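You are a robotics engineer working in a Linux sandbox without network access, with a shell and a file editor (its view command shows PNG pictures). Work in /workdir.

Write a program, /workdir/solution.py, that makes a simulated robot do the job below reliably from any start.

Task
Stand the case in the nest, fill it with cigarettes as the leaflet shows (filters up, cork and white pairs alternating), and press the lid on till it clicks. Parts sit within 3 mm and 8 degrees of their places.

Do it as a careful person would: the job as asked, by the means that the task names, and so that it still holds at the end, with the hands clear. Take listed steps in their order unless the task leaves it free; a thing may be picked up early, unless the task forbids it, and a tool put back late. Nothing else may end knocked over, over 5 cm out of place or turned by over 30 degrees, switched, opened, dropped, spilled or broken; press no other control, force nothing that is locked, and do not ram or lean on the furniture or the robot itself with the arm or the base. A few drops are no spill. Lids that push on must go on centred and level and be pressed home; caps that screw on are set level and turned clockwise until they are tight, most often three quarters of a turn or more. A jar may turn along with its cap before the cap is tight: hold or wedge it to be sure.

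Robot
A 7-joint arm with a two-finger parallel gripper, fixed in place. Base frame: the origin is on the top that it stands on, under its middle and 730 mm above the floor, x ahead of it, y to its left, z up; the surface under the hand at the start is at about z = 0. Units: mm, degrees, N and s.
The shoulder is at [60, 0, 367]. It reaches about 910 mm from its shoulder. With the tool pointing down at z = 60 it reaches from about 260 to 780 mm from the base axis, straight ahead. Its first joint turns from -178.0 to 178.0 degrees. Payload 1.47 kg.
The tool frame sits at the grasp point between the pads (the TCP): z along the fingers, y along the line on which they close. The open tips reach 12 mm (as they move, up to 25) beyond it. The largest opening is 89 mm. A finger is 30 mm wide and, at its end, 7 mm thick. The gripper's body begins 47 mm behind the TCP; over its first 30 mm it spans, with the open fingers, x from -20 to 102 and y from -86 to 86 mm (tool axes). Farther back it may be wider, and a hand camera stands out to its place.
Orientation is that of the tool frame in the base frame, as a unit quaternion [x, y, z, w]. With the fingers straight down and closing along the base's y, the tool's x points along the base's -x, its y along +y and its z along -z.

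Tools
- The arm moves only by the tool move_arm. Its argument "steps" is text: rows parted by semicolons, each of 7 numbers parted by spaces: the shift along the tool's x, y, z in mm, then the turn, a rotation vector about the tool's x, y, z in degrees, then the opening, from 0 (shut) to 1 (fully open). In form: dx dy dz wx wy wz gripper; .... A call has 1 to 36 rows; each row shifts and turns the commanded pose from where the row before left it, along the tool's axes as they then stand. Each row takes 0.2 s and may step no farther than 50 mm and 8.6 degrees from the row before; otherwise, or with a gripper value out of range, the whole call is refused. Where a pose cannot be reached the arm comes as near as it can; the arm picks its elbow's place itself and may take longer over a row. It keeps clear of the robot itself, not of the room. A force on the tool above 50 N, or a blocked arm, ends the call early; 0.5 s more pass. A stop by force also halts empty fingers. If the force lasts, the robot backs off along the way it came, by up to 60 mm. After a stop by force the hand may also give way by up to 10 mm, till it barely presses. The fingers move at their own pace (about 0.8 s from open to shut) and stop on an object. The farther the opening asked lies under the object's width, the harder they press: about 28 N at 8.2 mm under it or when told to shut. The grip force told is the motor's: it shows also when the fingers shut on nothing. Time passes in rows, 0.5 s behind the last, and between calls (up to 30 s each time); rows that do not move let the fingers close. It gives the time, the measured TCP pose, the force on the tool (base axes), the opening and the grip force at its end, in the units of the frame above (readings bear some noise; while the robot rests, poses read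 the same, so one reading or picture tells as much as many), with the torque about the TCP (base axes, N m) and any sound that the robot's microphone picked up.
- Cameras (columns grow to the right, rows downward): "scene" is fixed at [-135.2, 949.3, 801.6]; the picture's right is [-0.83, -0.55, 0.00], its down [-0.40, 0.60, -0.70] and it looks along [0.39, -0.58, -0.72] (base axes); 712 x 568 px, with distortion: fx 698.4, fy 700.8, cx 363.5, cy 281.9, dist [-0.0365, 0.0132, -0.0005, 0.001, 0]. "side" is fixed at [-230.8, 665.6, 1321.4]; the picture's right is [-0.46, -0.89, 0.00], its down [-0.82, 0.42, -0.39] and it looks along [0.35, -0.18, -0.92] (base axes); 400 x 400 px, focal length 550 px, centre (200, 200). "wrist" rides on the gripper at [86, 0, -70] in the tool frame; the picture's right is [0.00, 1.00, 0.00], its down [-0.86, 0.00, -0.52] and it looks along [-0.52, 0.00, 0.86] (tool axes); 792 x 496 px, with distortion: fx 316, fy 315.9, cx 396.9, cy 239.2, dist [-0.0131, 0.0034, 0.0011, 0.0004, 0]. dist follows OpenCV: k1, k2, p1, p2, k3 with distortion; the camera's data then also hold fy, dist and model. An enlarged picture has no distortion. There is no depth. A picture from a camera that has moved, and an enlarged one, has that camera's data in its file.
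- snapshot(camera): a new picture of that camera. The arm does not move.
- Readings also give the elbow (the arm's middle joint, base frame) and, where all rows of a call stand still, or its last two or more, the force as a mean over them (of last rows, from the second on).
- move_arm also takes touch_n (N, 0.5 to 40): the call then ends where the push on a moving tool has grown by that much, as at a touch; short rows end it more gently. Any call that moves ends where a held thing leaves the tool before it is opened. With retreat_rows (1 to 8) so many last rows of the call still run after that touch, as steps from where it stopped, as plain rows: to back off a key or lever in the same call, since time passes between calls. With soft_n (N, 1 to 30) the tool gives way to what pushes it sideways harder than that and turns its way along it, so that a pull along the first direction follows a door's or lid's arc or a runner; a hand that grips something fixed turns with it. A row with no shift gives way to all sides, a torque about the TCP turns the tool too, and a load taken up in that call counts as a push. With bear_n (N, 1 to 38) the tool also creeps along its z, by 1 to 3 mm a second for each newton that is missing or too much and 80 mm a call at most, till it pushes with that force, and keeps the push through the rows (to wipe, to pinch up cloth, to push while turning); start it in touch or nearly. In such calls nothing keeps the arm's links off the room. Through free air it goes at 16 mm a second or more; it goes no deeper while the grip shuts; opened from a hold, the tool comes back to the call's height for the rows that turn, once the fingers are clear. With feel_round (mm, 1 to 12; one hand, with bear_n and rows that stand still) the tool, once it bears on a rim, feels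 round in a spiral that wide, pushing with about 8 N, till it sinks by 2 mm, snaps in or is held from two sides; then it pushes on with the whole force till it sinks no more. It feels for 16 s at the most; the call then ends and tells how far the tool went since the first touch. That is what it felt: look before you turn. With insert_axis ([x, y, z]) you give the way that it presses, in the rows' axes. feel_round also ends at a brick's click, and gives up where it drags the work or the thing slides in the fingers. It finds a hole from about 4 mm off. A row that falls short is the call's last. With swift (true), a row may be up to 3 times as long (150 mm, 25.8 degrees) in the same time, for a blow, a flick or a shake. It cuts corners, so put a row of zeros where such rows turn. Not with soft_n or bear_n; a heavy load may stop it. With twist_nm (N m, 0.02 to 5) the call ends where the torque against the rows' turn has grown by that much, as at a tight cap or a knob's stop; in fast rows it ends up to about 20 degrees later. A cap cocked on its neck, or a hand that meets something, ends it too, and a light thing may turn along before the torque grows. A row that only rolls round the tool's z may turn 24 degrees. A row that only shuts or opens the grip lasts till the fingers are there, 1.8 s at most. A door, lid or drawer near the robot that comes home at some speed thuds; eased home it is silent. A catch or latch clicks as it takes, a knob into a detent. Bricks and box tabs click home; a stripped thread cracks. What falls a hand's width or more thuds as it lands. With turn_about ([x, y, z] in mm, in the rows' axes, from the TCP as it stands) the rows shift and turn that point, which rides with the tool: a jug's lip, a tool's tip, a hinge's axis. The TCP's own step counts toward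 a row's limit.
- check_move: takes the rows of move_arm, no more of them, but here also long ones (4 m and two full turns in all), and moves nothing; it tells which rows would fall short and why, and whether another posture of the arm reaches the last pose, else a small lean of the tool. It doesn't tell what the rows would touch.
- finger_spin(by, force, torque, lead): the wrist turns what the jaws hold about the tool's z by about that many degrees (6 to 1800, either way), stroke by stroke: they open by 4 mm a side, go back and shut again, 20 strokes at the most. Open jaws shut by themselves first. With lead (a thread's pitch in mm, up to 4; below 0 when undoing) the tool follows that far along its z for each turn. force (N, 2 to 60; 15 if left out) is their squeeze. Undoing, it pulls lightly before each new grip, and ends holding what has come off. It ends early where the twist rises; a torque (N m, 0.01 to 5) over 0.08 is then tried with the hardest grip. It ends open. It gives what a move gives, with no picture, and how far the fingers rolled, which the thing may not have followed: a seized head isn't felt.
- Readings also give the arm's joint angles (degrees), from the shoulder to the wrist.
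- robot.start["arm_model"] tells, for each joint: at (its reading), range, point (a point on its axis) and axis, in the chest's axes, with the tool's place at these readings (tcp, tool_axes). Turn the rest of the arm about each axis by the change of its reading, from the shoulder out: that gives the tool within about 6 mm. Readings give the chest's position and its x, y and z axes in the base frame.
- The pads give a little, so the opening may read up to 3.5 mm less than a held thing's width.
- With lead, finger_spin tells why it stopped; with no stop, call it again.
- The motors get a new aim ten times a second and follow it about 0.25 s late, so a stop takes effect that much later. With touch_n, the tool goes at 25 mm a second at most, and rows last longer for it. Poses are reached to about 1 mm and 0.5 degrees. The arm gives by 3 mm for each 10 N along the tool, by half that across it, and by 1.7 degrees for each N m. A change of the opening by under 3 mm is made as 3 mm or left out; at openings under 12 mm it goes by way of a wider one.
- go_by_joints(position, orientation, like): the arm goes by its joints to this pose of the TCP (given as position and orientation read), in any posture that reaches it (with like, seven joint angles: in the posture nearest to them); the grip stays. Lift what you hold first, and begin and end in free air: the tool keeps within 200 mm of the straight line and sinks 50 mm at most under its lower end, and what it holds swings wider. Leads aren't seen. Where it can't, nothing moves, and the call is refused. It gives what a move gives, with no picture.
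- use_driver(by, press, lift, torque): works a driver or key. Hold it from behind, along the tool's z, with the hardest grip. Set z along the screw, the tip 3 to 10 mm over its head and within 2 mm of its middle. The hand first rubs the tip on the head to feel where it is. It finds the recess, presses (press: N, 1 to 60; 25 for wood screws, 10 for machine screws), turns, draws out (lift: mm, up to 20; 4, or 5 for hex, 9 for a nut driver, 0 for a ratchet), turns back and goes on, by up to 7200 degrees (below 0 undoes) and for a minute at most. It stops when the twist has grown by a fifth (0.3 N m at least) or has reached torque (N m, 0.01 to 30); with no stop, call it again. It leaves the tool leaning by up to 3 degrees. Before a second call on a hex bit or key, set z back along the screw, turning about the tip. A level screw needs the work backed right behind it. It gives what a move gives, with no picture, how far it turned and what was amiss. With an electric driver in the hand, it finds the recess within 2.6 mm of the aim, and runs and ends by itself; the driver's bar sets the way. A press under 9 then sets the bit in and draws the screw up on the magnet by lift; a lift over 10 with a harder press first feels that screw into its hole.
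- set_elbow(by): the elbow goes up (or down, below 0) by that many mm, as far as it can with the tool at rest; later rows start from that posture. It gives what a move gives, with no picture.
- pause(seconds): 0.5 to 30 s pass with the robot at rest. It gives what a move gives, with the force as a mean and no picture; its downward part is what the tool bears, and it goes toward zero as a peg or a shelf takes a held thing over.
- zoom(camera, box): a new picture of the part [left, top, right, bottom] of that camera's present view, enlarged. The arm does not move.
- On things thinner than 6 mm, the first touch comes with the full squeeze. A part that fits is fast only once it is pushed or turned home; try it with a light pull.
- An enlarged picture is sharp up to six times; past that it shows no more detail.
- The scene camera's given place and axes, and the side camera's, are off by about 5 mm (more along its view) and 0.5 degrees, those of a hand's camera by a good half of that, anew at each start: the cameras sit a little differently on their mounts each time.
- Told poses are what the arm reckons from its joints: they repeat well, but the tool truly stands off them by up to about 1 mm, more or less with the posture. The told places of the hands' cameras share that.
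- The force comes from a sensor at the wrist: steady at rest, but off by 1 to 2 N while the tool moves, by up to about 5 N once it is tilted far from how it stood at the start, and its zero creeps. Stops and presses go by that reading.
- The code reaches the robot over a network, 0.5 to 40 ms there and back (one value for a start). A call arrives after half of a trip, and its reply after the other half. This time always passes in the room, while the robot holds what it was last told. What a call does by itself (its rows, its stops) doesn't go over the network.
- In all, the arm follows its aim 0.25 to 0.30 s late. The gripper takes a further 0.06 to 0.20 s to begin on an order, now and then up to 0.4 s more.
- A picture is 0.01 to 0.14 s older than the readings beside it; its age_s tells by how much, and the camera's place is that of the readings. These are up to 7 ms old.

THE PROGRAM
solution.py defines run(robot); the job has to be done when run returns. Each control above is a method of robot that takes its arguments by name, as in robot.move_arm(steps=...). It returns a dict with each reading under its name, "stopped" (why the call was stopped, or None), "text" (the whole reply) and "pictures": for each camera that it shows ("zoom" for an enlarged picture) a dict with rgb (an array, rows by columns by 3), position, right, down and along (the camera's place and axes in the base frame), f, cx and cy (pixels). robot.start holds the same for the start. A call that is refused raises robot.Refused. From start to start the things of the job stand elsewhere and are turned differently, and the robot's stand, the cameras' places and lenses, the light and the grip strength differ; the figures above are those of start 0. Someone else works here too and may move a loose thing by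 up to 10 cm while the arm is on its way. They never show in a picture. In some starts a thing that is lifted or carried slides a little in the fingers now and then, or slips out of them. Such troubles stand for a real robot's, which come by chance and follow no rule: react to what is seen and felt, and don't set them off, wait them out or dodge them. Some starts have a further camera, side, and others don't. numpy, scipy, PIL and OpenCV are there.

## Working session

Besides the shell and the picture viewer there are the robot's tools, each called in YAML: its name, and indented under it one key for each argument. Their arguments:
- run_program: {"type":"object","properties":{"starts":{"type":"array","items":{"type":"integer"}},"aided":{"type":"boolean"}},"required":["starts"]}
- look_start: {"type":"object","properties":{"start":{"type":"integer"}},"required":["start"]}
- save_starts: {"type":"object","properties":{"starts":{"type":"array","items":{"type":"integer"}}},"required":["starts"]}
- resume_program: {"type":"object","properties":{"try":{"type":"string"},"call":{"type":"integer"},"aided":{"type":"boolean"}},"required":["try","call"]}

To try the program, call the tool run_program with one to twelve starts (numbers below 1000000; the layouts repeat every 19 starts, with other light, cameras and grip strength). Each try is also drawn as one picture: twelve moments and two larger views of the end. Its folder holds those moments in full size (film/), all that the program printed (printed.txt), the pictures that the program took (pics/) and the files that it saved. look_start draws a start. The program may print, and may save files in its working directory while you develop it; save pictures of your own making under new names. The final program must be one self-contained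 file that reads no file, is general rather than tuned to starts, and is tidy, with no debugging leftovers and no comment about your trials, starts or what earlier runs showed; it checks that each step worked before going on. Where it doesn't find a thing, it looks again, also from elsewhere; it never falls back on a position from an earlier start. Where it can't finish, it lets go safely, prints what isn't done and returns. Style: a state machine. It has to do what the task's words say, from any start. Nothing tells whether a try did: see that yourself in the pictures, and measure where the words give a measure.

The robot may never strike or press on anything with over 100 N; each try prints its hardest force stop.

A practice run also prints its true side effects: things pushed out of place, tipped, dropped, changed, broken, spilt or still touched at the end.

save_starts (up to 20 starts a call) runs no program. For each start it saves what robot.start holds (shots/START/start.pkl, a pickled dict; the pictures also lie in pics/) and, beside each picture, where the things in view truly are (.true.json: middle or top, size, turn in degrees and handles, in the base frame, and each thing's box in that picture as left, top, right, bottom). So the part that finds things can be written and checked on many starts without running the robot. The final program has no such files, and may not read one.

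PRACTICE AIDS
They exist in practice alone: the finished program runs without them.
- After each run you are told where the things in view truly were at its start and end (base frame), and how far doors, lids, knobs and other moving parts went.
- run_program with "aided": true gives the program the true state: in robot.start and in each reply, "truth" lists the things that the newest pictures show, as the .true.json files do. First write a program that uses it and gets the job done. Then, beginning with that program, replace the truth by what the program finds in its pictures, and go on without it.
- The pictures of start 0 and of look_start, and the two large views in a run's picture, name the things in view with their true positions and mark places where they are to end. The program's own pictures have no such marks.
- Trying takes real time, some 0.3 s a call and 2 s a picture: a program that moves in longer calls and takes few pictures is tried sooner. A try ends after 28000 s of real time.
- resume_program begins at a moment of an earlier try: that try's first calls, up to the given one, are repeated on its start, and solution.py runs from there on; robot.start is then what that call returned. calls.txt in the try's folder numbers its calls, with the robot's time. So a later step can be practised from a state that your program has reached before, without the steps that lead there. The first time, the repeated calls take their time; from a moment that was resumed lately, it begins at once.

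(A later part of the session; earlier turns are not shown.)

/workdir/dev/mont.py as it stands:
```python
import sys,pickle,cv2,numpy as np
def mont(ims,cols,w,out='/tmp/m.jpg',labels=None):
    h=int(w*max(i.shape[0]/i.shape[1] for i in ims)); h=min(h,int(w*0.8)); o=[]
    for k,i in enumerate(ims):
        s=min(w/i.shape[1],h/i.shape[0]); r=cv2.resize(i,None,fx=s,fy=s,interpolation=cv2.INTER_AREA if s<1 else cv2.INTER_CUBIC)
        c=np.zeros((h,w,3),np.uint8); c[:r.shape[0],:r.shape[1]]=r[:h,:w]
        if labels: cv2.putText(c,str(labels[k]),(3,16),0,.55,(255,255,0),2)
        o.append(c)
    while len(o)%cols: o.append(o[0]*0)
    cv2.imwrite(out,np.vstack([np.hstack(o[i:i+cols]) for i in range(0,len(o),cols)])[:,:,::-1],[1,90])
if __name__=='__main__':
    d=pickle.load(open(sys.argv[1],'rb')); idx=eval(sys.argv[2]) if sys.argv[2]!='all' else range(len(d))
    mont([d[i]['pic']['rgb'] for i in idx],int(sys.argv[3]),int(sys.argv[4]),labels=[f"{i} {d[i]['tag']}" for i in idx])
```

```bash
cd /workdir/dev; cat p7*.py p8*.py; cat z_dev.py rp.py
```

```text
# ---------------------------------------------------------------- looking


class Eyes:
    """Takes pictures, and keeps the poses of the things on the bench up to date."""

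    def __init__(self, robot, arm, bench, planner):
        self.robot, self.arm, self.bench, self.planner = robot, arm, bench, planner
        self.cameras = {"wrist": Camera(), "scene": Camera()}
        self.lenses = {name: View(robot.start["pictures"][name], camera) for name, camera in self.cameras.items()}
        self.mount = inverse(arm.tool) @ self.lenses["wrist"].told

    def view(self, name, picture):
        arm = self.arm
        hand = hand_boxes(arm.width) if name == "scene" else finger_boxes(arm.width) + HAND_BODY[:1]
        blinds = [box.at(arm.tool) for box in hand]
        if name == "scene":
            blinds += [Box(ball[:3] - 0.8 * ball[3], ball[:3] + 0.8 * ball[3]) for ball in arm.kinematics.links(arm.joints)]
        return View(picture, self.cameras[name], blinds)

    def wide(self, name="wrist"):
        return self.view(name, self.robot.snapshot(camera=name)["pictures"][name])

    def close(self, points, margin, name="wrist"):
        """An enlarged view of the points, with margin mm round them."""
        lens = self.lenses[name]
        eye = self.arm.tool @ self.mount @ lens.camera.offset if name == "wrist" else lens.frame
        pixels = lens.project(points, eye)
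        border = margin * lens.focal / np.linalg.norm(points.mean(0) - eye[:3, 3])
        size = lens.size * np.clip(((np.ptp(pixels, axis=0) + 2 * border) / lens.size).max(), 1 / 6, 1)
        corner = np.clip((pixels.min(0) + pixels.max(0) - size) / 2, 0, lens.size - size)
        reply = self.robot.zoom(camera=name, box=[int(value) for value in (*corner, *(corner + size))])
        return self.view(name, reply["pictures"]["zoom"])

    def visit(self, target, distance, count, turns=(-50, 50, 0, -100, 100), pitch=0):
        """Stop at up to count places from which the hand's camera sees the target."""
        if self.arm.joints[6] < 0:
            turns = [-angle for angle in turns]
        for tools in self.planner.viewpoints(target, distance, turns, pitch):
            if count and any(self.planner.go(tool, spare=22) for tool in tools):
                count -= 1
                yield

    def scan(self, target):
        """Wide views of the table round the target."""
        return [self.wide() for _ in self.visit(np.r_[target[:2], 30], 290, 2, (-45, 45, 0, -90, 90))]

    def survey(self, azimuth):
        """Wide views of the whole work place, from which the cameras' colours are learnt too."""
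        views = []
        for angle in (-35, 0, 35):
            self.planner.go_home(azimuth + angle)
            views.append(self.wide())
        self.cameras["wrist"].table = table_colour(views)
        views.append(self.wide("scene"))
        self.cameras["scene"].table = table_colour(views[-1:])
        return views

    def calibrate(self):
        """Measure the nest from all sides, and with it how the hand's camera really sits."""
        nest, camera = self.bench.nest, self.cameras["wrist"]
        corners = carry(nest.frame, NEST.corners)
        views = [self.close(corners, 14) for _ in self.visit(nest.centre, 125, 3, (-110, 0, 110, -60, 60))]
        views += [self.close(corners, 14) for _ in self.visit(nest.centre, 110, 2, (-60, 60, 0, -120, 120), pitch=22)]
        if len(views) < 3:
            raise Setback("the nest cannot be seen from enough sides")
        camera.offset = np.eye(4)
        frame = search(NEST, views, [nest.centre[:2]], 6, keep=1)[0][0]
        frame, share = fit_edges(NEST, frame, views, ON_THE_TABLE, 8, camera=camera)
        if share < 0.75 or paint_match(NEST, frame, views) < 0.5:
            camera.offset, nest.sure = np.eye(4), False
            raise Setback("the nest is not where it was seen")
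        nest.frame = frame
        self.calibrate_scene()

    def calibrate_scene(self):
        """Shift the scene camera so that it sees the nest where the hand's camera does."""
        nest, camera = self.bench.nest, self.cameras["scene"]
        view = self.close(carry(nest.frame, NEST.corners), 35, "scene")
        seen = search(NEST, [view], [nest.centre[:2]], 9, keep=1)[0][0]
        camera.offset = inverse(view.told) @ shifted(view.frame, nest.centre - NEST.centre(seen))
        fit_edges(NEST, nest.frame, [view], FIXED, 5, camera=camera)
        camera.doubt = (1, 1, 1, 0.03, 0.03, 0.1)

    def examine(self, thing, guess):
        """Look closely at the place of the guess; True if the thing is there."""
        shape, others = thing.shape, self.bench.obstacles(thing)
        corners = carry(guess, shape.corners)
        distance = max(150, corners[:, 2].max() + 100) - shape.centre(guess)[2]
        views = [self.close(corners, 28) for _ in self.visit(shape.centre(guess), distance, 2)]
        if not views:
            return False
        frame, share = identify(shape, guess, views, others)
        if share < 0.5 or paint_match(shape, frame, views, others) < 0.45:
            return False
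        thing.frame, thing.sure = frame, True
        return True

    def locate(self, thing):
        """Measure the thing's pose: where it was last seen, else near there, else anywhere on the table."""
        thing.sure = False
        if self.examine(thing, thing.frame):
            return
        near, middle = thing.centre, self.bench.nest.centre
        for targets, area in (([near], (*near[:2], 220)), ([stand.centre for stand in self.bench.stands] + [middle], (*middle[:2], 600))):
            views = [view for target in targets for view in self.scan(target)] + [self.wide("scene")]
            for guess in self.bench.suggestions(thing, views, area)[:3]:
                if self.examine(thing, guess):
                    return
        raise Setback(f"the {thing.shape.name} is not to be found")

    def confirm(self, thing, view, doubt, hunt):
        """Refine the pose of a thing that should be in the view; a setback if it is not there."""
        others = self.bench.obstacles(thing) + (self.bench.held.solids() if self.bench.held else [])
        frame, share = fit_edges(thing.shape, thing.frame, [view], doubt, hunt, others)
        if share < 0.45 or paint_match(thing.shape, frame, [view], others) < 0:
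            thing.sure = False
            raise Setback(f"the {thing.shape.name} is not where it was seen")
        thing.frame = frame

    def compare(self, target=None, doubt=None):
        """Measure how the held thing sits in the fingers, and where the target under it is."""
        bench, tool, thing = self.bench, self.arm.tool, self.bench.held
        thing.frame = tool @ bench.grip
        points = carry(thing.frame, thing.shape.corners)
        if target:
            points = np.vstack([points, carry(target.frame, target.shape.boxes[-1].corners())])
        views = [self.close(points, 8)]
        if target:
            self.confirm(target, views[0], doubt, 2.5)
            scene = self.close(points, 10, "scene")
            before = scene.camera.offset
            if fit_edges(target.shape, target.frame, [scene], FIXED, 2.5, bench.obstacles(target) + thing.solids(), camera=scene.camera)[1] > 0.55:
                views.append(scene)
            else:
                scene.camera.offset = before
        pads = backed(tool, -15)
        starts = [nudged(pads, (0, 0, 0, 0, angle, 0)) @ inverse(pads) @ thing.frame for angle in (0, -4, 4, -9, 9)]
        fits = [fit_edges(thing.shape, start, views, IN_THE_FINGERS, 5, bench.obstacles(), about=pads) for start in starts]
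        frame, share = max(fits, key=lambda fit: fit[1] - gap(fit[0], thing.frame)[1] / 200)
        if share < 0.45:
            raise Setback(f"the {thing.shape.name} cannot be made out in the fingers")
        thing.frame, bench.grip = frame, inverse(tool) @ frame


# ---------------------------------------------------------------- the job

PATTERN = [("cork", -2), ("cork", 0), ("cork", 2), ("white", -1), ("white", 1)]
CASE_SEAT = flat_pose(0, 0, NEST_FLOOR, 0)
LID_SEAT = flat_pose(0, 0, CASE_SHOULDER, 0)
PATIENCE = 25


def seat_error(thing, seat):
    """How far a thing is from a seat: sideways, upwards, and in the angle of its upright axis."""
    frame = inverse(seat) @ thing.frame
    return np.hypot(*frame[:2, 3]), frame[2, 3], tilt(frame)


class Job:
    """The state machine. Each state is a method that returns the next state."""

    def __init__(self, robot):
        self.arm, self.bench = Arm(robot), Bench()
        self.planner = Planner(self.arm, self.bench)
        self.eyes = Eyes(robot, self.arm, self.bench, self.planner)
        self.cells = {}
        self.setbacks = 0

    def run(self):
        state = self.survey
        while state:
            try:
                state = state()
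            except Setback as setback:
                print(f"{state.__name__}: {setback}")
                self.setbacks += 1
                if self.setbacks > 4:
                    return
                self.recover()

    def recover(self):
        arm, bench = self.arm, self.bench
        if bench.held:
            bench.held.sure = False
        bench.held = None
        arm.open_to(min(arm.width + 16, FULL_OPENING))
        arm.slide(UP * 60)

    # ---- states

    def survey(self):
        bench, eyes, scene = self.bench, self.eyes, self.eyes.lenses["scene"].frame
        watched = scene[:3, 3] - scene[:3, 2] * scene[2, 3] / scene[2, 2]
        bench.things, bench.leaflet = [], None
        self.arm.open_to(FULL_OPENING)
        views = eyes.survey(bearing(watched - self.arm.kinematics.shoulder) + 20 * np.sin(2.0 * self.setbacks))
        stands = find_stands(views, (*watched[:2], 800))
        if not stands:
            raise Setback("the stands are not to be found")
        middle = np.mean([frame[:2, 3] for frame in stands.values()], axis=0)
        leaflet = find_leaflet(views, (*middle, 450))
        if leaflet is None:
            raise Setback("the leaflet is not to be found")
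        bench.leaflet = bench.add(LEAFLET, leaflet)
        bench.stands = [bench.add(STANDS[kind], frame) for kind, frame in stands.items()]
        bench.cigarettes = [bench.add(CIGARETTES[kind], frame @ slot) for kind, frame in stands.items() for slot in STANDS[kind].slots]
        for stand in bench.stands:
            views += eyes.scan(stand.centre)
        found = []
        for shape in (NEST, CASE, LID):
            guesses = bench.suggestions(Thing(shape, None), views, (*middle, 550))
            if not guesses:
                raise Setback(f"the {shape.name} is not to be found")
            found.append(bench.add(shape, guesses[0]))
        bench.nest, bench.case, bench.lid = found
        bench.ground = Ground(views, bench.obstacles())
        return self.calibrate

    def calibrate(self):
        if not self.bench.nest.sure:
            self.eyes.locate(self.bench.nest)
        self.eyes.calibrate()
        return self.seat_case

    def seat_case(self):
        case, nest = self.bench.case, self.bench.nest
        if not nest.sure:
            self.eyes.locate(nest)
        self.eyes.locate(case)
        aside, above, leaning = seat_error(case, nest.frame @ CASE_SEAT)
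        if aside < 3 and abs(above) < 2.5 and leaning < 3:
            return self.fill
        if self.fetch(case, nest.frame @ CASE_SEAT):
            self.lower(nest, CASE_SEAT, [36], ON_THE_TABLE, 10)
            self.let_go()
        return self.seat_case

    def fill(self):
        bench, case = self.bench, self.bench.case
        if not case.sure:
            return self.seat_case
        shoulder = self.arm.kinematics.shoulder
        rows = sorted((-1, 1), key=lambda row: np.linalg.norm(carry(case.frame, cell_place(0, row)) - shoulder))
        empty = [(kind, column, row) for kind, column in PATTERN for row in rows if (column, row) not in self.cells]
        if not empty:
            return self.cover
        kind, column, row = empty[0]
        loose = [thing for thing in bench.cigarettes if thing.shape.kind == kind and thing not in self.cells.values()]
        cigarette = min(loose, key=lambda thing: (thing.sure, np.linalg.norm(thing.centre - shoulder)))
        if not cigarette.sure:
            self.eyes.locate(cigarette)
        seat = pose(place=cell_place(column, row) + UP * CASE_FLOOR)
        if self.fetch(cigarette, raised(case.frame @ seat, 40), carry(case.frame, cell_place(column, row) + UP * (CASE_HEIGHT + 1))):
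            self.lower(case, seat, [114, 76], IN_THE_NEST, 54)
            self.let_go()
            cigarette.frame = case.frame @ seat
            self.eyes.confirm(cigarette, self.eyes.close(carry(case.frame, block(72, 35, 60, 104).corners()), 8), (1, 1, 1.5, 1, 1, 0.01), 2)
            self.cells[column, row] = cigarette
        return self.fill

    def cover(self):
        case, lid = self.bench.case, self.bench.lid
        self.eyes.locate(lid)
        aside, above, leaning = seat_error(lid, case.frame @ LID_SEAT)
        if aside < 3 and above < 12 and leaning < 6:
            return self.press
        if self.fetch(lid, case.frame @ LID_SEAT):
            self.lower(case, LID_SEAT, [54], IN_THE_NEST, 11)
            self.let_go()
        return self.cover

    def press(self):
        arm, lid = self.arm, self.bench.lid
        top = carry(lid.frame, UP * LID_HEIGHT)
        tools = [pose(hand_axes(bearing(lid.frame[:3, 0]) + angle), top + UP * (finger_reach(0) + 15)) for angle in (0, 180)]
        arm.open_to(0)
        self.travel(min(tools, key=self.planner.strain))
        arm.slide(-UP * 20, 3, touch_n=4)
        for force in (10, 20, 30, 38):
            arm.follow([arm.aim] * 8, bear_n=force)
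            print(force, arm.tool[2, 3] - finger_reach(0), arm.force, arm.clicks)
            if arm.clicks:
                break
        arm.slide(UP * 60)
        self.eyes.locate(lid)
        print(seat_error(lid, self.bench.case.frame @ LID_SEAT))
        return None

    # ---- handling

    def fetch(self, thing, goal, sight=None):
        """Pick the thing up so that it can be brought to the goal.

        Where no grasp allows that, it is set down in a handier way instead, and the answer is False."""
        plan = self.planner.choose(thing, [goal @ twin for twin in thing.shape.twins], sight)
        if plan:
            self.pick(thing, *plan)
            return True
        for goals in self.planner.waystations(thing):
            plan = self.planner.choose(thing, goals)
            if plan:
                self.pick(thing, *plan)
                self.lower(None, plan[1], [25], enough=4)
                self.let_go()
                return False
        thing.sure = False
        raise Setback(f"the {thing.shape.name} cannot be taken")

    def travel(self, goal):
        if not self.planner.go(goal):
            self.planner.go_home(bearing(self.arm.tool[:3, 3] - self.arm.kinematics.shoulder))
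            if not self.planner.go(goal):
                raise Setback("there is no free way")

    def pick(self, thing, grasp, goal):
        arm, bench, shape = self.arm, self.bench, thing.shape
        self.goal = goal
        arm.opening = grasp.opening
        self.travel(backed(thing.frame @ grasp.tool, APPROACH))
        racked = isinstance(shape, Cigarette) and tilt(thing.frame) < 10
        view = self.eyes.close(carry(thing.frame, shape.corners), 16)
        self.eyes.confirm(thing, view, (5, 5, 0.3, 0.3, 0.3, 0.01) if racked else (1.5, 1.5, 1.5, 1, 1, 1), 10 if racked else 4)
        tool = thing.frame @ grasp.tool
        arm.follow(line(arm.aim, backed(tool, APPROACH - 12), 5) + line(backed(tool, APPROACH - 12), tool, 5), touch_n=5)
        thing.sure = False
        if gap(arm.tool, tool)[0] > 3.5:
            raise Setback(f"the fingers met something on their way to the {shape.name}")
        if not arm.grip(grasp.width, shape.squeeze):
            raise Setback(f"the fingers missed the {shape.name}")
        bench.held, bench.grip = thing, inverse(arm.tool) @ thing.frame
        bench.grip[1, 3] = inverse(grasp.tool)[1, 3]
        self.grasp = grasp
        if not arm.slide(UP * LIFT, 15):
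            raise Setback(f"the {shape.name} does not come free")

    def lower(self, target, seat, heights, doubt=None, enough=3):
        """Line the held thing up over its seat on the target at each height, and lower it till it touches.

        It has to get within enough of the seat, and goes as much farther as the fingers have room."""
        arm, bench, thing = self.arm, self.bench, self.bench.held
        base = target.frame if target else np.eye(4)
        seat = min((seat @ twin for twin in thing.shape.twins), key=lambda option: gap(base @ option, self.goal)[1])

        def over(height):
            return raised((target.frame if target else base) @ seat, height) @ inverse(bench.grip)

        self.travel(over(heights[0]))
        for height in heights + heights[-1:] * 3:
            if not arm.move(over(height), 5, touch_n=3):
                continue
            expected = over(height)
            self.eyes.compare(target, doubt)
            if gap(expected, over(height))[0] > 3 or height != heights[-1]:
                arm.move(over(height), 5)
                continue
            boxes, balls = bench.obstacles(), sweep_balls(self.grasp.opening, self.grasp.width)
            end = next((end for end in range(-1, enough, 2) if clearance(carry_balls(over(end), balls), boxes) > 4), -1 if enough < 20 else enough - 4)
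            arm.follow([over(height)] + line(over(height), over(end), 5), touch_n=4)
            thing.frame = arm.tool @ bench.grip
            if arm.tool[2, 3] - over(0)[2, 3] < enough:
                return
            arm.slide(UP * (over(height)[2, 3] - arm.tool[2, 3]), 10)
        raise Setback(f"the {thing.shape.name} does not go in")

    def let_go(self):
        arm, bench = self.arm, self.bench
        bench.held.frame, bench.held = arm.tool @ bench.grip, None
        arm.open_to(self.grasp.opening)
        arm.slide(-arm.tool[:3, 2] * APPROACH)


def run(robot):
    Job(robot).run()


# ================= DEV ONLY
import pickle, time, builtins, traceback
np.set_printoptions(linewidth=200,precision=1,suppress=True)
LOG=[]; REC=[]; CTX={}
def log(*a):
    LOG.append(f"[{len(REC)-1}] "+' '.join(str(x) for x in a))
    if not CTX.get('replay'): open('log.txt','a').write(LOG[-1]+'\n')
def keep(n,k,r):
    REC.append(n)
    if 'truth' in r: CTX['truth']=r['truth']
    if not CTX.get('replay'):
        with open('rec.pkl','ab') as f: pickle.dump((n,k,{**r,'pictures':{a:{**p,'rgb':cv2.imencode('.png',p['rgb'])[1]} for a,p in (r.get('pictures') or {}).items()}}),f)
class Rec:
    def __init__(s,robot): s.r=robot; s.start=robot.start; s.Refused=robot.Refused; keep('start',{},robot.start)
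    def __getattr__(s,n):
        def f(**k):
            try: r=getattr(s.r,n)(**k)
            except s.Refused as e: keep(n,k,{'refused':str(e)}); log('REFUSED',n,e); raise
            keep(n,k,r)
            snd=[l for l in r['text'].split('\n') if 'sound' in l or 'click' in l or 'thud' in l]
            if r.get('stopped') or snd: log('  REPLY',n,(r['stopped'] or '').replace('the force on the tool changed by as much as was asked','touch')[:90],r.get('position'),'|',snd, r.get('contact_force'),r.get('width'))
            return r
        return f
def truth_err(shape,frame):
    T=CTX.get('truth')
    if T is None: return ''
    T=T['things'] if isinstance(T,dict) else T
    key={'case':'cigarette case','lid':'case lid','nest':'packing nest'}.get(shape.name,shape.name.replace(' ','-tipped '))
    c=[t for t in T if t['name']==key and 'centre' in t]
    if not c: return ''
    t=min(c,key=lambda t:np.linalg.norm(shape.centre(frame)-t['centre']))
    return f"err {shape.centre(frame)-t['centre']} tilt {t['tilt']}"
def spy(cls,name,after):
    old=getattr(cls,name)
    def f(self,*a,**k):
        t0=time.process_time(); r=old(self,*a,**k); after(self,r,time.process_time()-t0,*a,**k); return r
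    f.__name__=name; setattr(cls,name,f)
_fit=fit_edges; FITS=[]
def fit_edges(shape,frame,views,doubt,hunt,others=(),about=None,camera=None):
    r=_fit(shape,frame,views,doubt,hunt,others,about,camera); CTX['fit']=(shape,frame,r[0],r[1],views,others); return r
def desc(tag):
    shape,prior,f,q,views,others=CTX['fit']
    log(tag,shape.name,shape.centre(f),f'tilt {tilt(f):.1f} moved',shape.centre(f)-shape.centre(prior),f'{gap(f,prior)[1]:.1f}deg q{q:.2f} m{paint_match(shape,f,views,others):.2f}',truth_err(shape,f))
def wrap_try(cls,name):
    old=getattr(cls,name)
    def f(self,*a,**k):
        try: return old(self,*a,**k)
        finally: desc(name)
    setattr(cls,name,f)
wrap_try(Eyes,'confirm')
_cmp=Eyes.compare
def compare(s,*a,**k):
    t=s.bench.held; b=s.arm.tool@s.bench.grip
    try: _cmp(s,*a,**k)
    finally:
        sh,_,_,_,views,others=CTX['fit']; f=t.frame
        if sh is t.shape: CTX['fit']=(sh,b,f,_fit(sh,f,views,FIXED,0,others)[1],views,others); desc(f'  held({len(views)})')
Eyes.compare=compare
spy(Eyes,'calibrate_scene',lambda s,r,t:desc('scene cal'))
_ident=identify
def identify(shape,guess,views,others=()):
    r=_ident(shape,guess,views,others); CTX['fit']=(shape,guess,r[0],r[1],views,others); desc('identify'); return r
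spy(Eyes,'calibrate',lambda s,r,t:(log('  cam',s.cameras['wrist'].offset[:3,3],np.round(turn_vector(s.cameras['wrist'].offset[:3,:3])*10))))
def _ch(s,r,t,thing,goals,sight=None):
    if not r: return log('choose',thing.shape.name,len(goals),'NONE',f'{t:.1f}s')
    a,b=thing.frame@r[0].tool,r[1]@r[0].tool
    log('choose',thing.shape.name,len(goals),f'w{r[0].width:.0f} lean {180-tilt(a):.0f}/{180-tilt(b):.0f} head {bearing(a[:3,0]):.0f}/{bearing(b[:3,0]):.0f} to',r[1][:3,3],f'{t:.1f}s')
spy(Planner,'choose',_ch)
spy(Arm,'untwist',lambda s,r,t,g:log('untwist',r))
spy(Arm,'grip',lambda s,r,t,*a:log('grip',r,s.width))
spy(Job,'let_go',lambda s,r,t,*a:log('let go'))
spy(Job,'lower',lambda s,r,t,*a,**k:log('lowered',s.bench.held.shape.name,s.bench.held.frame[:3,3],s.arm.force))
def print(*a): builtins.print(*a); log('PRINT',*a)
def run(robot):
    t0=time.process_time()
    try: CTX['job']=job=Job(Rec(robot)); job.run()
    except Exception: log(traceback.format_exc()); builtins.print(traceback.format_exc()[-600:])
    finally:
        import resource
        builtins.print(f'calls {len(REC)} cpu {time.process_time()-t0:.0f} mem {resource.getrusage(0).ru_maxrss//1000}')
"""replay a recorded try offline: python rp.py RUN [upto]"""
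import sys,glob,pickle,cv2,numpy as np
def folder(n): return sorted(glob.glob(f'/workdir/runs/{n}*'))[-1]
def records(n,upto=10**6,decode=True):
    R=[]
    with open(folder(n)+'/rec.pkl','rb') as f:
        while len(R)<=upto:
            try: r=pickle.load(f)
            except EOFError: break
            R+=r if isinstance(r,list) else [r]
    for _,_,r in R:
        if decode:
            for p in r['pictures'].values(): p['rgb']=cv2.imdecode(p['rgb'],1)
    return R
class End(BaseException): pass
class Fake:
    Refused=RuntimeError
    def __init__(s,R,upto): s.R=R; s.k=0; s.start=R[0][2]; s.upto=upto
    def __getattr__(s,n):
        def f(**k):
            if s.k+1>=min(len(s.R),s.upto+1): raise End
            s.k+=1
            if s.R[s.k][0]!=n: print('DIVERGED at',s.k,n,s.R[s.k][0]); raise End
            if 'refused' in s.R[s.k][2]: raise s.Refused(s.R[s.k][2]['refused'])
            return s.R[s.k][2]
        return f
def replay(n,upto=10**6):
    import devlib
    devlib.CTX['replay']=1; devlib.REC.clear(); devlib.LOG.clear()
    try: devlib.run(Fake(records(n,upto),upto))
    except End: pass
    return devlib.CTX['job']
if __name__=='__main__':
    from mont import mont
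    R=records(sys.argv[1]); idx=eval(sys.argv[2]); idx=[i for i in idx if i<len(R) and R[i][2]['pictures']]
    mont([list(R[i][2]['pictures'].values())[0]['rgb'] for i in idx],int(sys.argv[3]),int(sys.argv[4]),labels=idx)
```

View /workdir/start0/pics/000_scene.png

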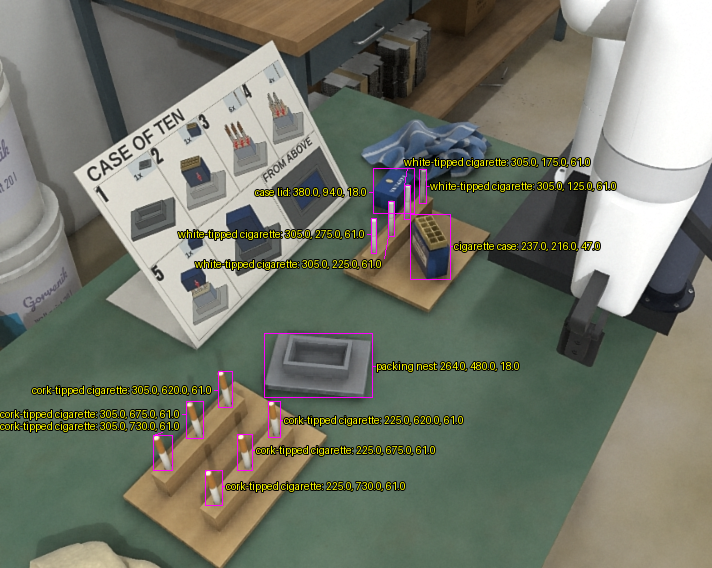

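```bash
cd /workdir/dev; cat t_plan.py; cat t_util.py ld.py; ls /workdir /workdir/runs | head -60; ls /workdir/shots | wc -l; cat /workdir/runs/015*_4*/log.txt | head -50
```

```text
"""planner on true and randomised layouts: python t_plan.py first last nrandom"""
import sys,pickle,time,types,collections
from lib import *
from ld import load
np.set_printoptions(precision=0,suppress=True,linewidth=200)
class FG:
    ticks=np.arange(-950,951,10.); grid=np.stack(np.meshgrid(ticks,ticks,[0.],indexing='ij'),-1)[:,:,0]
    def __init__(s,c): s.bare=np.maximum(0,330-np.linalg.norm(s.grid-c,axis=-1))
    def depth(s,p): return 0
def setup(s):
    _,t=load(s); st=pickle.load(open(f'/workdir/shots/{s}/start.pkl','rb'))
    arm=types.SimpleNamespace(kinematics=Kinematics(st)); b=Bench(); P=Planner(arm,b)
    fp=lambda n:flat_pose(*t[n]['centre'][:2],0,t[n]['yaw'])
    b.nest=b.add(NEST,fp('packing nest'))
    if 'case leaflet' in t: b.leaflet=b.add(LEAFLET,fp('case leaflet')@pose(place=(0,-96,0)))
    b.stands=[b.add(STANDS[k],fp(k+' tip stand')) for k in STANDS if k+' tip stand' in t]
    b.cigarettes=[b.add(CIGARETTES[x.shape.name.split()[0]],x.frame@sl) for x in b.stands for sl in x.shape.slots]
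    b.ground=FG(b.nest.centre*(1,1,0)); return t,b,P
def rand_pose(b,shape,near,rng,upright):
    for _ in range(500):
        xy=near[:2]+rng.uniform(-70,70,2); rest=shape.rests[0 if upright else 1]
        on=[x for x in b.stands if x.solids()[0].distance(np.r_[xy,5])<15]
        f=shape.resting(rest,*xy,rng.uniform(0,360),11.1 if on else 0)
        sk=carry_balls(f,skin_balls(shape.boxes,7,0)); bx=[x for x in b.obstacles() if not any(x.high[2]==11 and x.half[0]==105 for _ in [0])]
        if clearance(sk,bx,floor=-9)>8 and 225<np.hypot(*xy)<800: return f
def solve(P,thing,goal,sight=None):
    steps=[]
    for k in range(3):
        p=P.choose(thing,[goal@tw for tw in thing.shape.twins],sight)
        if p: thing.frame=p[1]; return steps+[p]
        for goals in P.waystations(thing):
            p=P.choose(thing,goals)
            if p: break
        if not p: return None
        thing.frame=p[1]; steps.append(p)
if __name__=='__main__':
  C=collections.Counter()
  for s in range(int(sys.argv[1]),int(sys.argv[2])):
    rng=np.random.default_rng(s); out=[]
    for k in range(int(sys.argv[3])+1):
        t,b,P=setup(s); t0=time.time()
        def true(shape,n):
            x=t[n]; return shape.resting(shape.rests[x['tilt']>45],*x['centre'][:2],x['yaw']+180*rng.integers(2),min(11.1,x['foot_top_z'][0]+(11 if 5<x['tilt']<85 else 0)))
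        b.case=b.add(CASE,true(CASE,'cigarette case') if not k else rand_pose(b,CASE,np.array(t['cigarette case']['centre']),rng,rng.random()<.65))
        b.lid=b.add(LID,true(LID,'case lid') if not k else rand_pose(b,LID,np.array(t['case lid']['centre']),rng,False))
        c0,l0=(b.case.centre,tilt(b.case.frame),bearing(b.case.frame[:3,0])),(b.lid.centre,bearing(b.lid.frame[:3,2]))
        r=solve(P,b.case,b.nest.frame@CASE_SEAT); b.case.frame=b.nest.frame@CASE_SEAT; tc=time.time()-t0
        if not r: print("  case",s,c0[0],round(c0[1]),round(c0[2]))
        bad=0
        for (kind,col),row in itertools.product(PATTERN,(-1,1)):
            c=next(x for x in b.cigarettes if x.shape.kind==kind and x.frame[2,3]<12); seat=b.case.frame@pose(place=cell_place(col,row)+UP*4)
            if not k: bad+=not P.choose(c,[raised(seat,40)@tw for tw in c.shape.twins])
            c.frame=seat
        t0=time.time(); q=solve(P,b.lid,b.case.frame@LID_SEAT)
        if not q: print("  lid",s,l0[0],round(l0[1]))
        out.append(f"{len(r) if r else 'X'}{len(q) if q else 'X'}"+'!'*bad+(f'({tc:.0f}/{time.time()-t0:.0f}s)' if max(tc,time.time()-t0)>8 else '')); C['c',len(r or [])]+=1; C['l',len(q or [])]+=1
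    print(s,*out,flush=True)
  print(sorted(C.items()))
from lib import *
from ld import load
from mont import mont
np.set_printoptions(linewidth=200,precision=2,suppress=True)
def views(s):
    d,t=load(s); W,S=Camera(),Camera()
    W.table=table_colour([View(x['pic'],W) for x in d if x['tag']=='survey']); S.table=table_colour([View(x['pic'],W) for x in d if x['tag']=='scene'])
    out={}
    for x in d:
        if x['tag'] in('scene','start'): v=View(x['pic'],S,[b.at(x['tool']) for b in finger_boxes(x['w'])+HAND_BODY])
        else: v=View(x['pic'],W,[b.at(x['tool']) for b in finger_boxes(x['w'])+HAND_BODY[:1]])
        v.tool=x['tool']; out.setdefault(x['tag'],[]).append(v)
    return out,t
def draw(v,items,im=None):
    im=v.rgb.copy() if im is None else im
    for sh,fr in items:
        if len(sh.sharp_edges) or isinstance(sh,Cigarette):
            own,_=sh.outline(carry(inverse(fr),v.frame[:3,3]),False); P=carry(fr,own); ok=np.ones(len(P),bool)
            for b in sh.solids(fr): ok&=~b.hides(v.frame[:3,3],P,.8)
            for p in v.project(P[ok]): cv2.circle(im,tuple(int(c*16) for c in p),20,(255,0,0),-1,16,4)
        else:
            for b in sh.solids(fr):
                c=v.project(b.corners())
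                for i,j in itertools.combinations(range(8),2):
                    if (i^j) in(1,2,4): cv2.line(im,tuple(c[i].astype(int)),tuple(c[j].astype(int)),(255,0,255),1)
    return im
def classes(v):
    names=['table','wood','grey','paper','gold','cork','blue','cloth']; cols=np.array([(0,120,0),(140,90,40),(120,120,120),(255,255,255),(255,230,0),(255,60,0),(0,0,255),(0,255,255),(0,0,0)],np.uint8)
    m=np.stack([v.paint(n)*(0.9 if n=='grey' else 1) for n in names]+[np.full(v.rgb.shape[:2],.15)])
    return cols[m.argmax(0)]
import pickle,glob
def load(s):
    f=[f for f in sorted(glob.glob(f'/workdir/runs/0[01]*_start{s}/data.pkl')) if f.split('/')[3][:3] in('008','009','010')][-1]
    d=pickle.load(open(f,'rb'))
    return [x for x in d if 'pic' in x], d[-1]['truth']
/workdir:
dev
pics
runs
shots
solution.py
start0

/workdir/runs:
002_start0
003_start0
004_start0
005_start0
006_start0
007_start0
008_start6
009_start0
009_start1
009_start2
009_start3
009_start4
009_start5
009_start7
009_start8
009_start9
010_start10
010_start11
010_start12
010_start13
010_start14
010_start15
010_start16
010_start17
010_start18
011_start0
012_start0
013_start0
014_start0
014_start1
014_start2
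014_start3
014_start4
014_start5
014_start6
014_start7
014_start8
014_start9
015_start0
015_start1
015_start3
015_start4
015_start5
015_start6
015_start7
19cat: '/workdir/runs/015*_4*/log.txt': No such file or directory
```

```bash
cd /workdir/runs; head -42 015_start4/log.txt | cut -c1-190; echo ...; tail -32 015_start4/log.txt | cut -c1-190; echo; head -14 015_start1/log.txt | cut -c1-190
```

```text
[27] scene cal nest [216.2 423.   18.1] tilt 0.0 moved [ 0. -0. -0.] 0.0deg q0.93 m1.00 err [ 0.2 -0.   0.1] tilt 0
[27]   cam [-4.2  0.9 -1.9] [ 3.  1. -2.]
[31] identify case [190.  193.3  48.5] tilt 0.5 moved [0.8 3.3 2.9] 179.8deg q0.83 m0.77 err [0.  0.3 1.5] tilt 0
[31] choose case 2 w72 lean 15/15 head 35/134 to [216.2 423.   14.1] 0.2s
[33] untwist True
[35] confirm case [190.2 193.2  48.4] tilt 0.2 moved [ 0.2 -0.1 -0. ] 0.4deg q0.95 m0.63 err [0.2 0.2 1.4] tilt 0
[37] grip True 71.0
[41] confirm nest [216.  422.7  18.1] tilt 0.0 moved [-0.2 -0.3  0. ] 0.1deg q0.93 m1.00 err [-0.  -0.3  0.1] tilt 0
[42]   held(2) case [216.6 422.5  86.2] tilt 0.3 moved [ 0.5 -0.3  0.5] 0.1deg q0.65 m0.74 err [-0.4 -0.5  1.2] tilt 0
[43]   REPLY move_arm stopped in row 9: touch; the commanded pose now lies on the row's line, as far along as th [209.9, 429.5, 76.5] | [] [-0.1, 0.3, 0.2] 71.0
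[43] lowered case [216.2 423.   15.6] [-0.1  0.3  0.2]
[45] let go
[49] identify case [217.  423.3  50.7] tilt 0.4 moved [ 0.8  0.2 -0.9] 0.6deg q0.81 m0.85 err [0.  0.3 0.7] tilt 0
[49] choose cork cigarette 24 w8 lean 0/0 head 75/74 to [239.3 436.7  58.7] 0.0s
[51] confirm cork cigarette [225.  619.1  61. ] tilt 0.0 moved [-1.9  0.9 -0. ] 0.0deg q1.00 m0.67 err [-0.  -0.9 -0. ] tilt 0
[53] grip True 7.4
[57] confirm case [216.5 423.5  50.7] tilt 0.4 moved [-0.5  0.1 -0. ] 0.1deg q0.72 m0.91 err [-0.5  0.5  0.7] tilt 0
[58]   held(2) cork cigarette [239.9 436.4 183.6] tilt 0.5 moved [0.1 0.2 1.1] 0.0deg q0.98 m0.97 err [-0.1 -0.6  1.6] tilt 0
[61] confirm case [216.3 423.1  50.7] tilt 0.5 moved [-0.3 -0.4  0. ] 0.2deg q0.81 m0.97 err [-0.7  0.1  0.7] tilt 0
[62]   held(2) cork cigarette [238.3 435.7 144.6] tilt 0.5 moved [-0.2 -0.7 -0.3] 0.1deg q0.99 m0.96 err [ 0.3 -0.3  1.6] tilt 0
[63] lowered cork cigarette [238.6 435.7  19.1] [-0.2 -0.6  3. ]
[65] let go
[66] confirm cork cigarette [238.8 436.3  68.2] tilt 0.2 moved [ 0.1  0.2 -0.6] 0.4deg q0.93 m0.45 err [-0.2 -0.7  0.2] tilt 0
[66] choose cork cigarette 24 w8 lean 0/1 head 75/74 to [229.8 445.5  58.9] 0.0s
[68] confirm cork cigarette [305.  618.9  61. ] tilt 0.0 moved [-1.9  1.   0. ] 0.0deg q1.00 m0.68 err [-0.  -1.1  0. ] tilt 0
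[70] grip True 7.4
[74] confirm case [216.5 423.6  50.7] tilt 0.6 moved [ 0.3  0.5 -0.1] 0.3deg q0.79 m0.94 err [-0.5 -0.4  0.7] tilt 0
[75]   held(2) cork cigarette [230.1 445.7 183.9] tilt 0.7 moved [0.  0.5 0.9] 0.1deg q0.95 m0.96 err [ 0.1 -0.3  0.9] tilt 1
[78] confirm case [216.5 423.5  50.7] tilt 0.7 moved [ 0.  -0.1  0. ] 0.1deg q0.86 m1.00 err [-0.5 -0.5  0.7] tilt 0
[79]   held(2) cork cigarette [230.8 445.6 144.4] tilt 0.5 moved [ 0.1 -0.1  0.1] 0.1deg q0.97 m0.95 err [-0.2 -0.4  1.4] tilt 0
[80] lowered cork cigarette [230.6 446.   44. ] [0.2 0.2 0.3]
[82] let go
[83] confirm cork cigarette [230.6 445.7  68.5] tilt 0.6 moved [ 0.5  0.2 -0.4] 0.4deg q0.95 m0.40 err [-0.4 -0.3  0.5] tilt 0
[83] choose cork cigarette 24 w8 lean 10/11 head 75/75 to [220.9 419.4  58.6] 0.1s
[85] confirm cork cigarette [225.1 674.   61. ] tilt 0.0 moved [-2.   0.8 -0. ] 0.0deg q1.00 m0.44 err [ 0.1 -1.  -0. ] tilt 0
[87] grip True 7.4
[91] confirm case [216.5 423.8  50.7] tilt 0.7 moved [ 0.   0.2 -0. ] 0.1deg q0.68 m0.84 err [-0.5 -0.2  0.7] tilt 0
[92]   held(2) cork cigarette [221.2 419.4 183.6] tilt 0.6 moved [0.2 0.4 0.5] 0.1deg q0.93 m0.98 err [ 0.2 -0.6  0.6] tilt 1
[95] confirm case [216.4 423.6  50.6] tilt 0.7 moved [-0.1 -0.1 -0. ] 0.1deg q0.80 m0.83 err [-0.6 -0.4  0.6] tilt 0
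[96]   held(2) cork cigarette [221.2 419.  144.1] tilt 0.7 moved [-0.  -0.4 -0.1] 0.1deg q0.97 m0.96 err [ 0.2 -1.   1.1] tilt 1
[97] lowered cork cigarette [220.8 419.7  36.9] [0.  0.2 0.1]
[99] let go
...
[197] confirm case [215.8 424.9  50.6] tilt 0.9 moved [ 0.  0. -0.] 0.1deg q0.83 m0.70 err [-0.2  0.9  0.6] tilt 0
[198]   held(2) white cigarette [211.3 411.4 144.6] tilt 0.9 moved [0.1 0.5 0.2] 0.1deg q0.95 m0.59 err [ 0.3 -0.6  0.6] tilt 1
[199] lowered white cigarette [211.4 412.7  44.1] [-0.2  0.3  0.3]
[201] let go
[202] confirm white cigarette [210.5 411.3  68.7] tilt 0.9 moved [-0.8 -0.   0.3] 0.4deg q1.00 m0.02 err [0.5 0.3 0.7] tilt 0
[202] choose white cigarette 24 w8 lean 0/1 head 44/74 to [202.4 421.   58.6] 0.1s
[204] confirm white cigarette [304.5 273.9  61. ] tilt 0.0 moved [ 0.6 -1.   0. ] 0.0deg q1.00 m0.67 err [-0.5 -1.1  0. ] tilt 0
[206] grip True 7.4
[210] confirm case [215.9 424.7  50.6] tilt 0.9 moved [ 0.  -0.1 -0. ] 0.1deg q0.73 m0.65 err [-0.1  0.7  0.6] tilt 0
[211]   held(2) white cigarette [202.3 420.6 183. ] tilt 1.1 moved [0.2 0.1 1.1] 0.3deg q0.96 m0.68 err [ 0.3 -0.4  1. ] tilt 1
[214] confirm case [215.9 424.5  50.6] tilt 0.9 moved [ 0.1 -0.3 -0. ] 0.0deg q0.83 m0.66 err [-0.1  0.5  0.6] tilt 0
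[215]   held(2) white cigarette [202.1 419.9 144.4] tilt 0.7 moved [ 0.2 -0.  -0.1] 0.1deg q0.91 m0.61 err [ 0.1 -1.1  0.4] tilt 1
[216] lowered white cigarette [201.3 419.1  43.8] [-0.1  0.4  0.3]
[218] let go
[219] confirm white cigarette [201.6 419.7  69. ] tilt 1.0 moved [-1.  -0.1  0.5] 0.5deg q0.89 m0.01 err [ 0.6 -0.3  1. ] tilt 0
[223] identify lid [342.   75.8  24.9] tilt 72.5 moved [-0.3  4.9  2.6] 7.4deg q0.77 m0.78 err [ 0.  -0.2  0.9] tilt 73
[223] choose lid 2 w72 lean 28/44 head -72/134 to [216.  424.1  74.6] 0.3s
[225] confirm lid [342.   76.   24.9] tilt 72.3 moved [-0.   0.2 -0.1] 0.5deg q0.93 m0.75 err [-0.   0.   0.9] tilt 73
[227] grip True 71.0
[231] confirm case [214.6 424.6  50.5] tilt 0.8 moved [-1.3  0.1 -0. ] 0.4deg q0.71 m0.72 err [-0.4  0.6  0.5] tilt 0
[232]   held(1) lid [216.5 424.6 152.9] tilt 2.5 moved [-0.5  0.5  1. ] 3.1deg q0.88 m0.94 err [-1.5  0.6  1.9] tilt 1
[233]   REPLY move_arm stopped in row 12: touch; the commanded pose now lies on the row's line, as far along as t [203.4, 435.2, 120.2] | [] [-0.1, -0.6, 3.0] 72.5
[233] lowered lid [215.2 423.8  78.6] [-0.1 -0.6  3. ]
[235] let go
[239] identify lid [215.  424.7 100.8] tilt 1.8 moved [-0.1  1.1 -1.8] 1.7deg q0.82 m0.97 err [0.  0.7 1.8] tilt 0
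[242]   REPLY move_arm stopped in row 7: touch; the commanded pose now lies on the row's line, as far along as th [215.3, 423.8, 147.1] | [] [0.1, -0.3, 0.8] 0.0
[243] PRINT 10 122.24136013499785 [-1.  -2.7 10.5] 0
[244] PRINT 20 121.44136013499786 [-3.1 -8.  21.1] 0
[245] PRINT 30 121.34136013499784 [-3.7 -9.5 28.1] 0
[246] PRINT 38 121.24136013499785 [ -4.6 -13.7  38.4] 0
[251] identify lid [215.8 424.9  99.8] tilt 1.4 moved [ 0.8  0.2 -1. ] 0.5deg q0.81 m0.99 err [-0.2  0.9  1.8] tilt 0
[251] PRINT (np.float64(1.3492932713625272), np.float64(1.2930997278782428), np.float64(0.795232252245062))

[26] PRINT calibrate: the nest is not where it was seen
[32] identify nest [236.8 338.8  16.9] tilt 0.4 moved [-0.1 -2.2 -1.1] 179.7deg q0.78 m0.98 err [ 1.8 -0.2 -1.1] tilt 0
[43] scene cal nest [236.  340.2  18.1] tilt 0.0 moved [-0. -0. -0.] 0.0deg q0.97 m1.00 err [1.  1.2 0.1] tilt 0
[43]   cam [-2.7  1.5 -1.1] [ 1.  3. -2.]
[47] identify case [269.3 162.   47.7] tilt 0.6 moved [0.9 0.1 5.1] 2.3deg q0.91 m0.68 err [0.3 2.  0.7] tilt 0
[47] choose case 2 w72 lean 15/15 head 11/-7 to [236.  340.2  14.1] 0.0s
[49] confirm case [269.9 161.8  47.9] tilt 0.5 moved [ 0.6 -0.2  0.2] 0.7deg q0.99 m0.73 err [0.9 1.8 0.9] tilt 0
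[51] grip True 71.2
[55] confirm nest [235.8 340.3  18.1] tilt 0.0 moved [-0.1  0.1  0. ] 0.0deg q0.94 m0.92 err [0.8 1.3 0.1] tilt 0
[56]   held(2) case [234.  341.3  85.2] tilt 0.6 moved [-1.5  0.8 -0. ] 0.4deg q0.72 m0.74 err [-0.   1.3  0.2] tilt 0
[57]   REPLY move_arm stopped in row 9: touch; the commanded pose now lies on the row's line, as far along as th [243.4, 338.4, 68.5] | [] [-0.4, 0.0, 1.6] 71.2
[57] lowered case [235.9 340.1  15. ] [-0.4  0.   1.6]
[59] let go
[63] identify case [237.1 340.4  50.5] tilt 1.3 moved [ 1.1  0.3 -0.5] 1.4deg q0.87 m0.83 err [1.1 1.4 0.5] tilt 0
```

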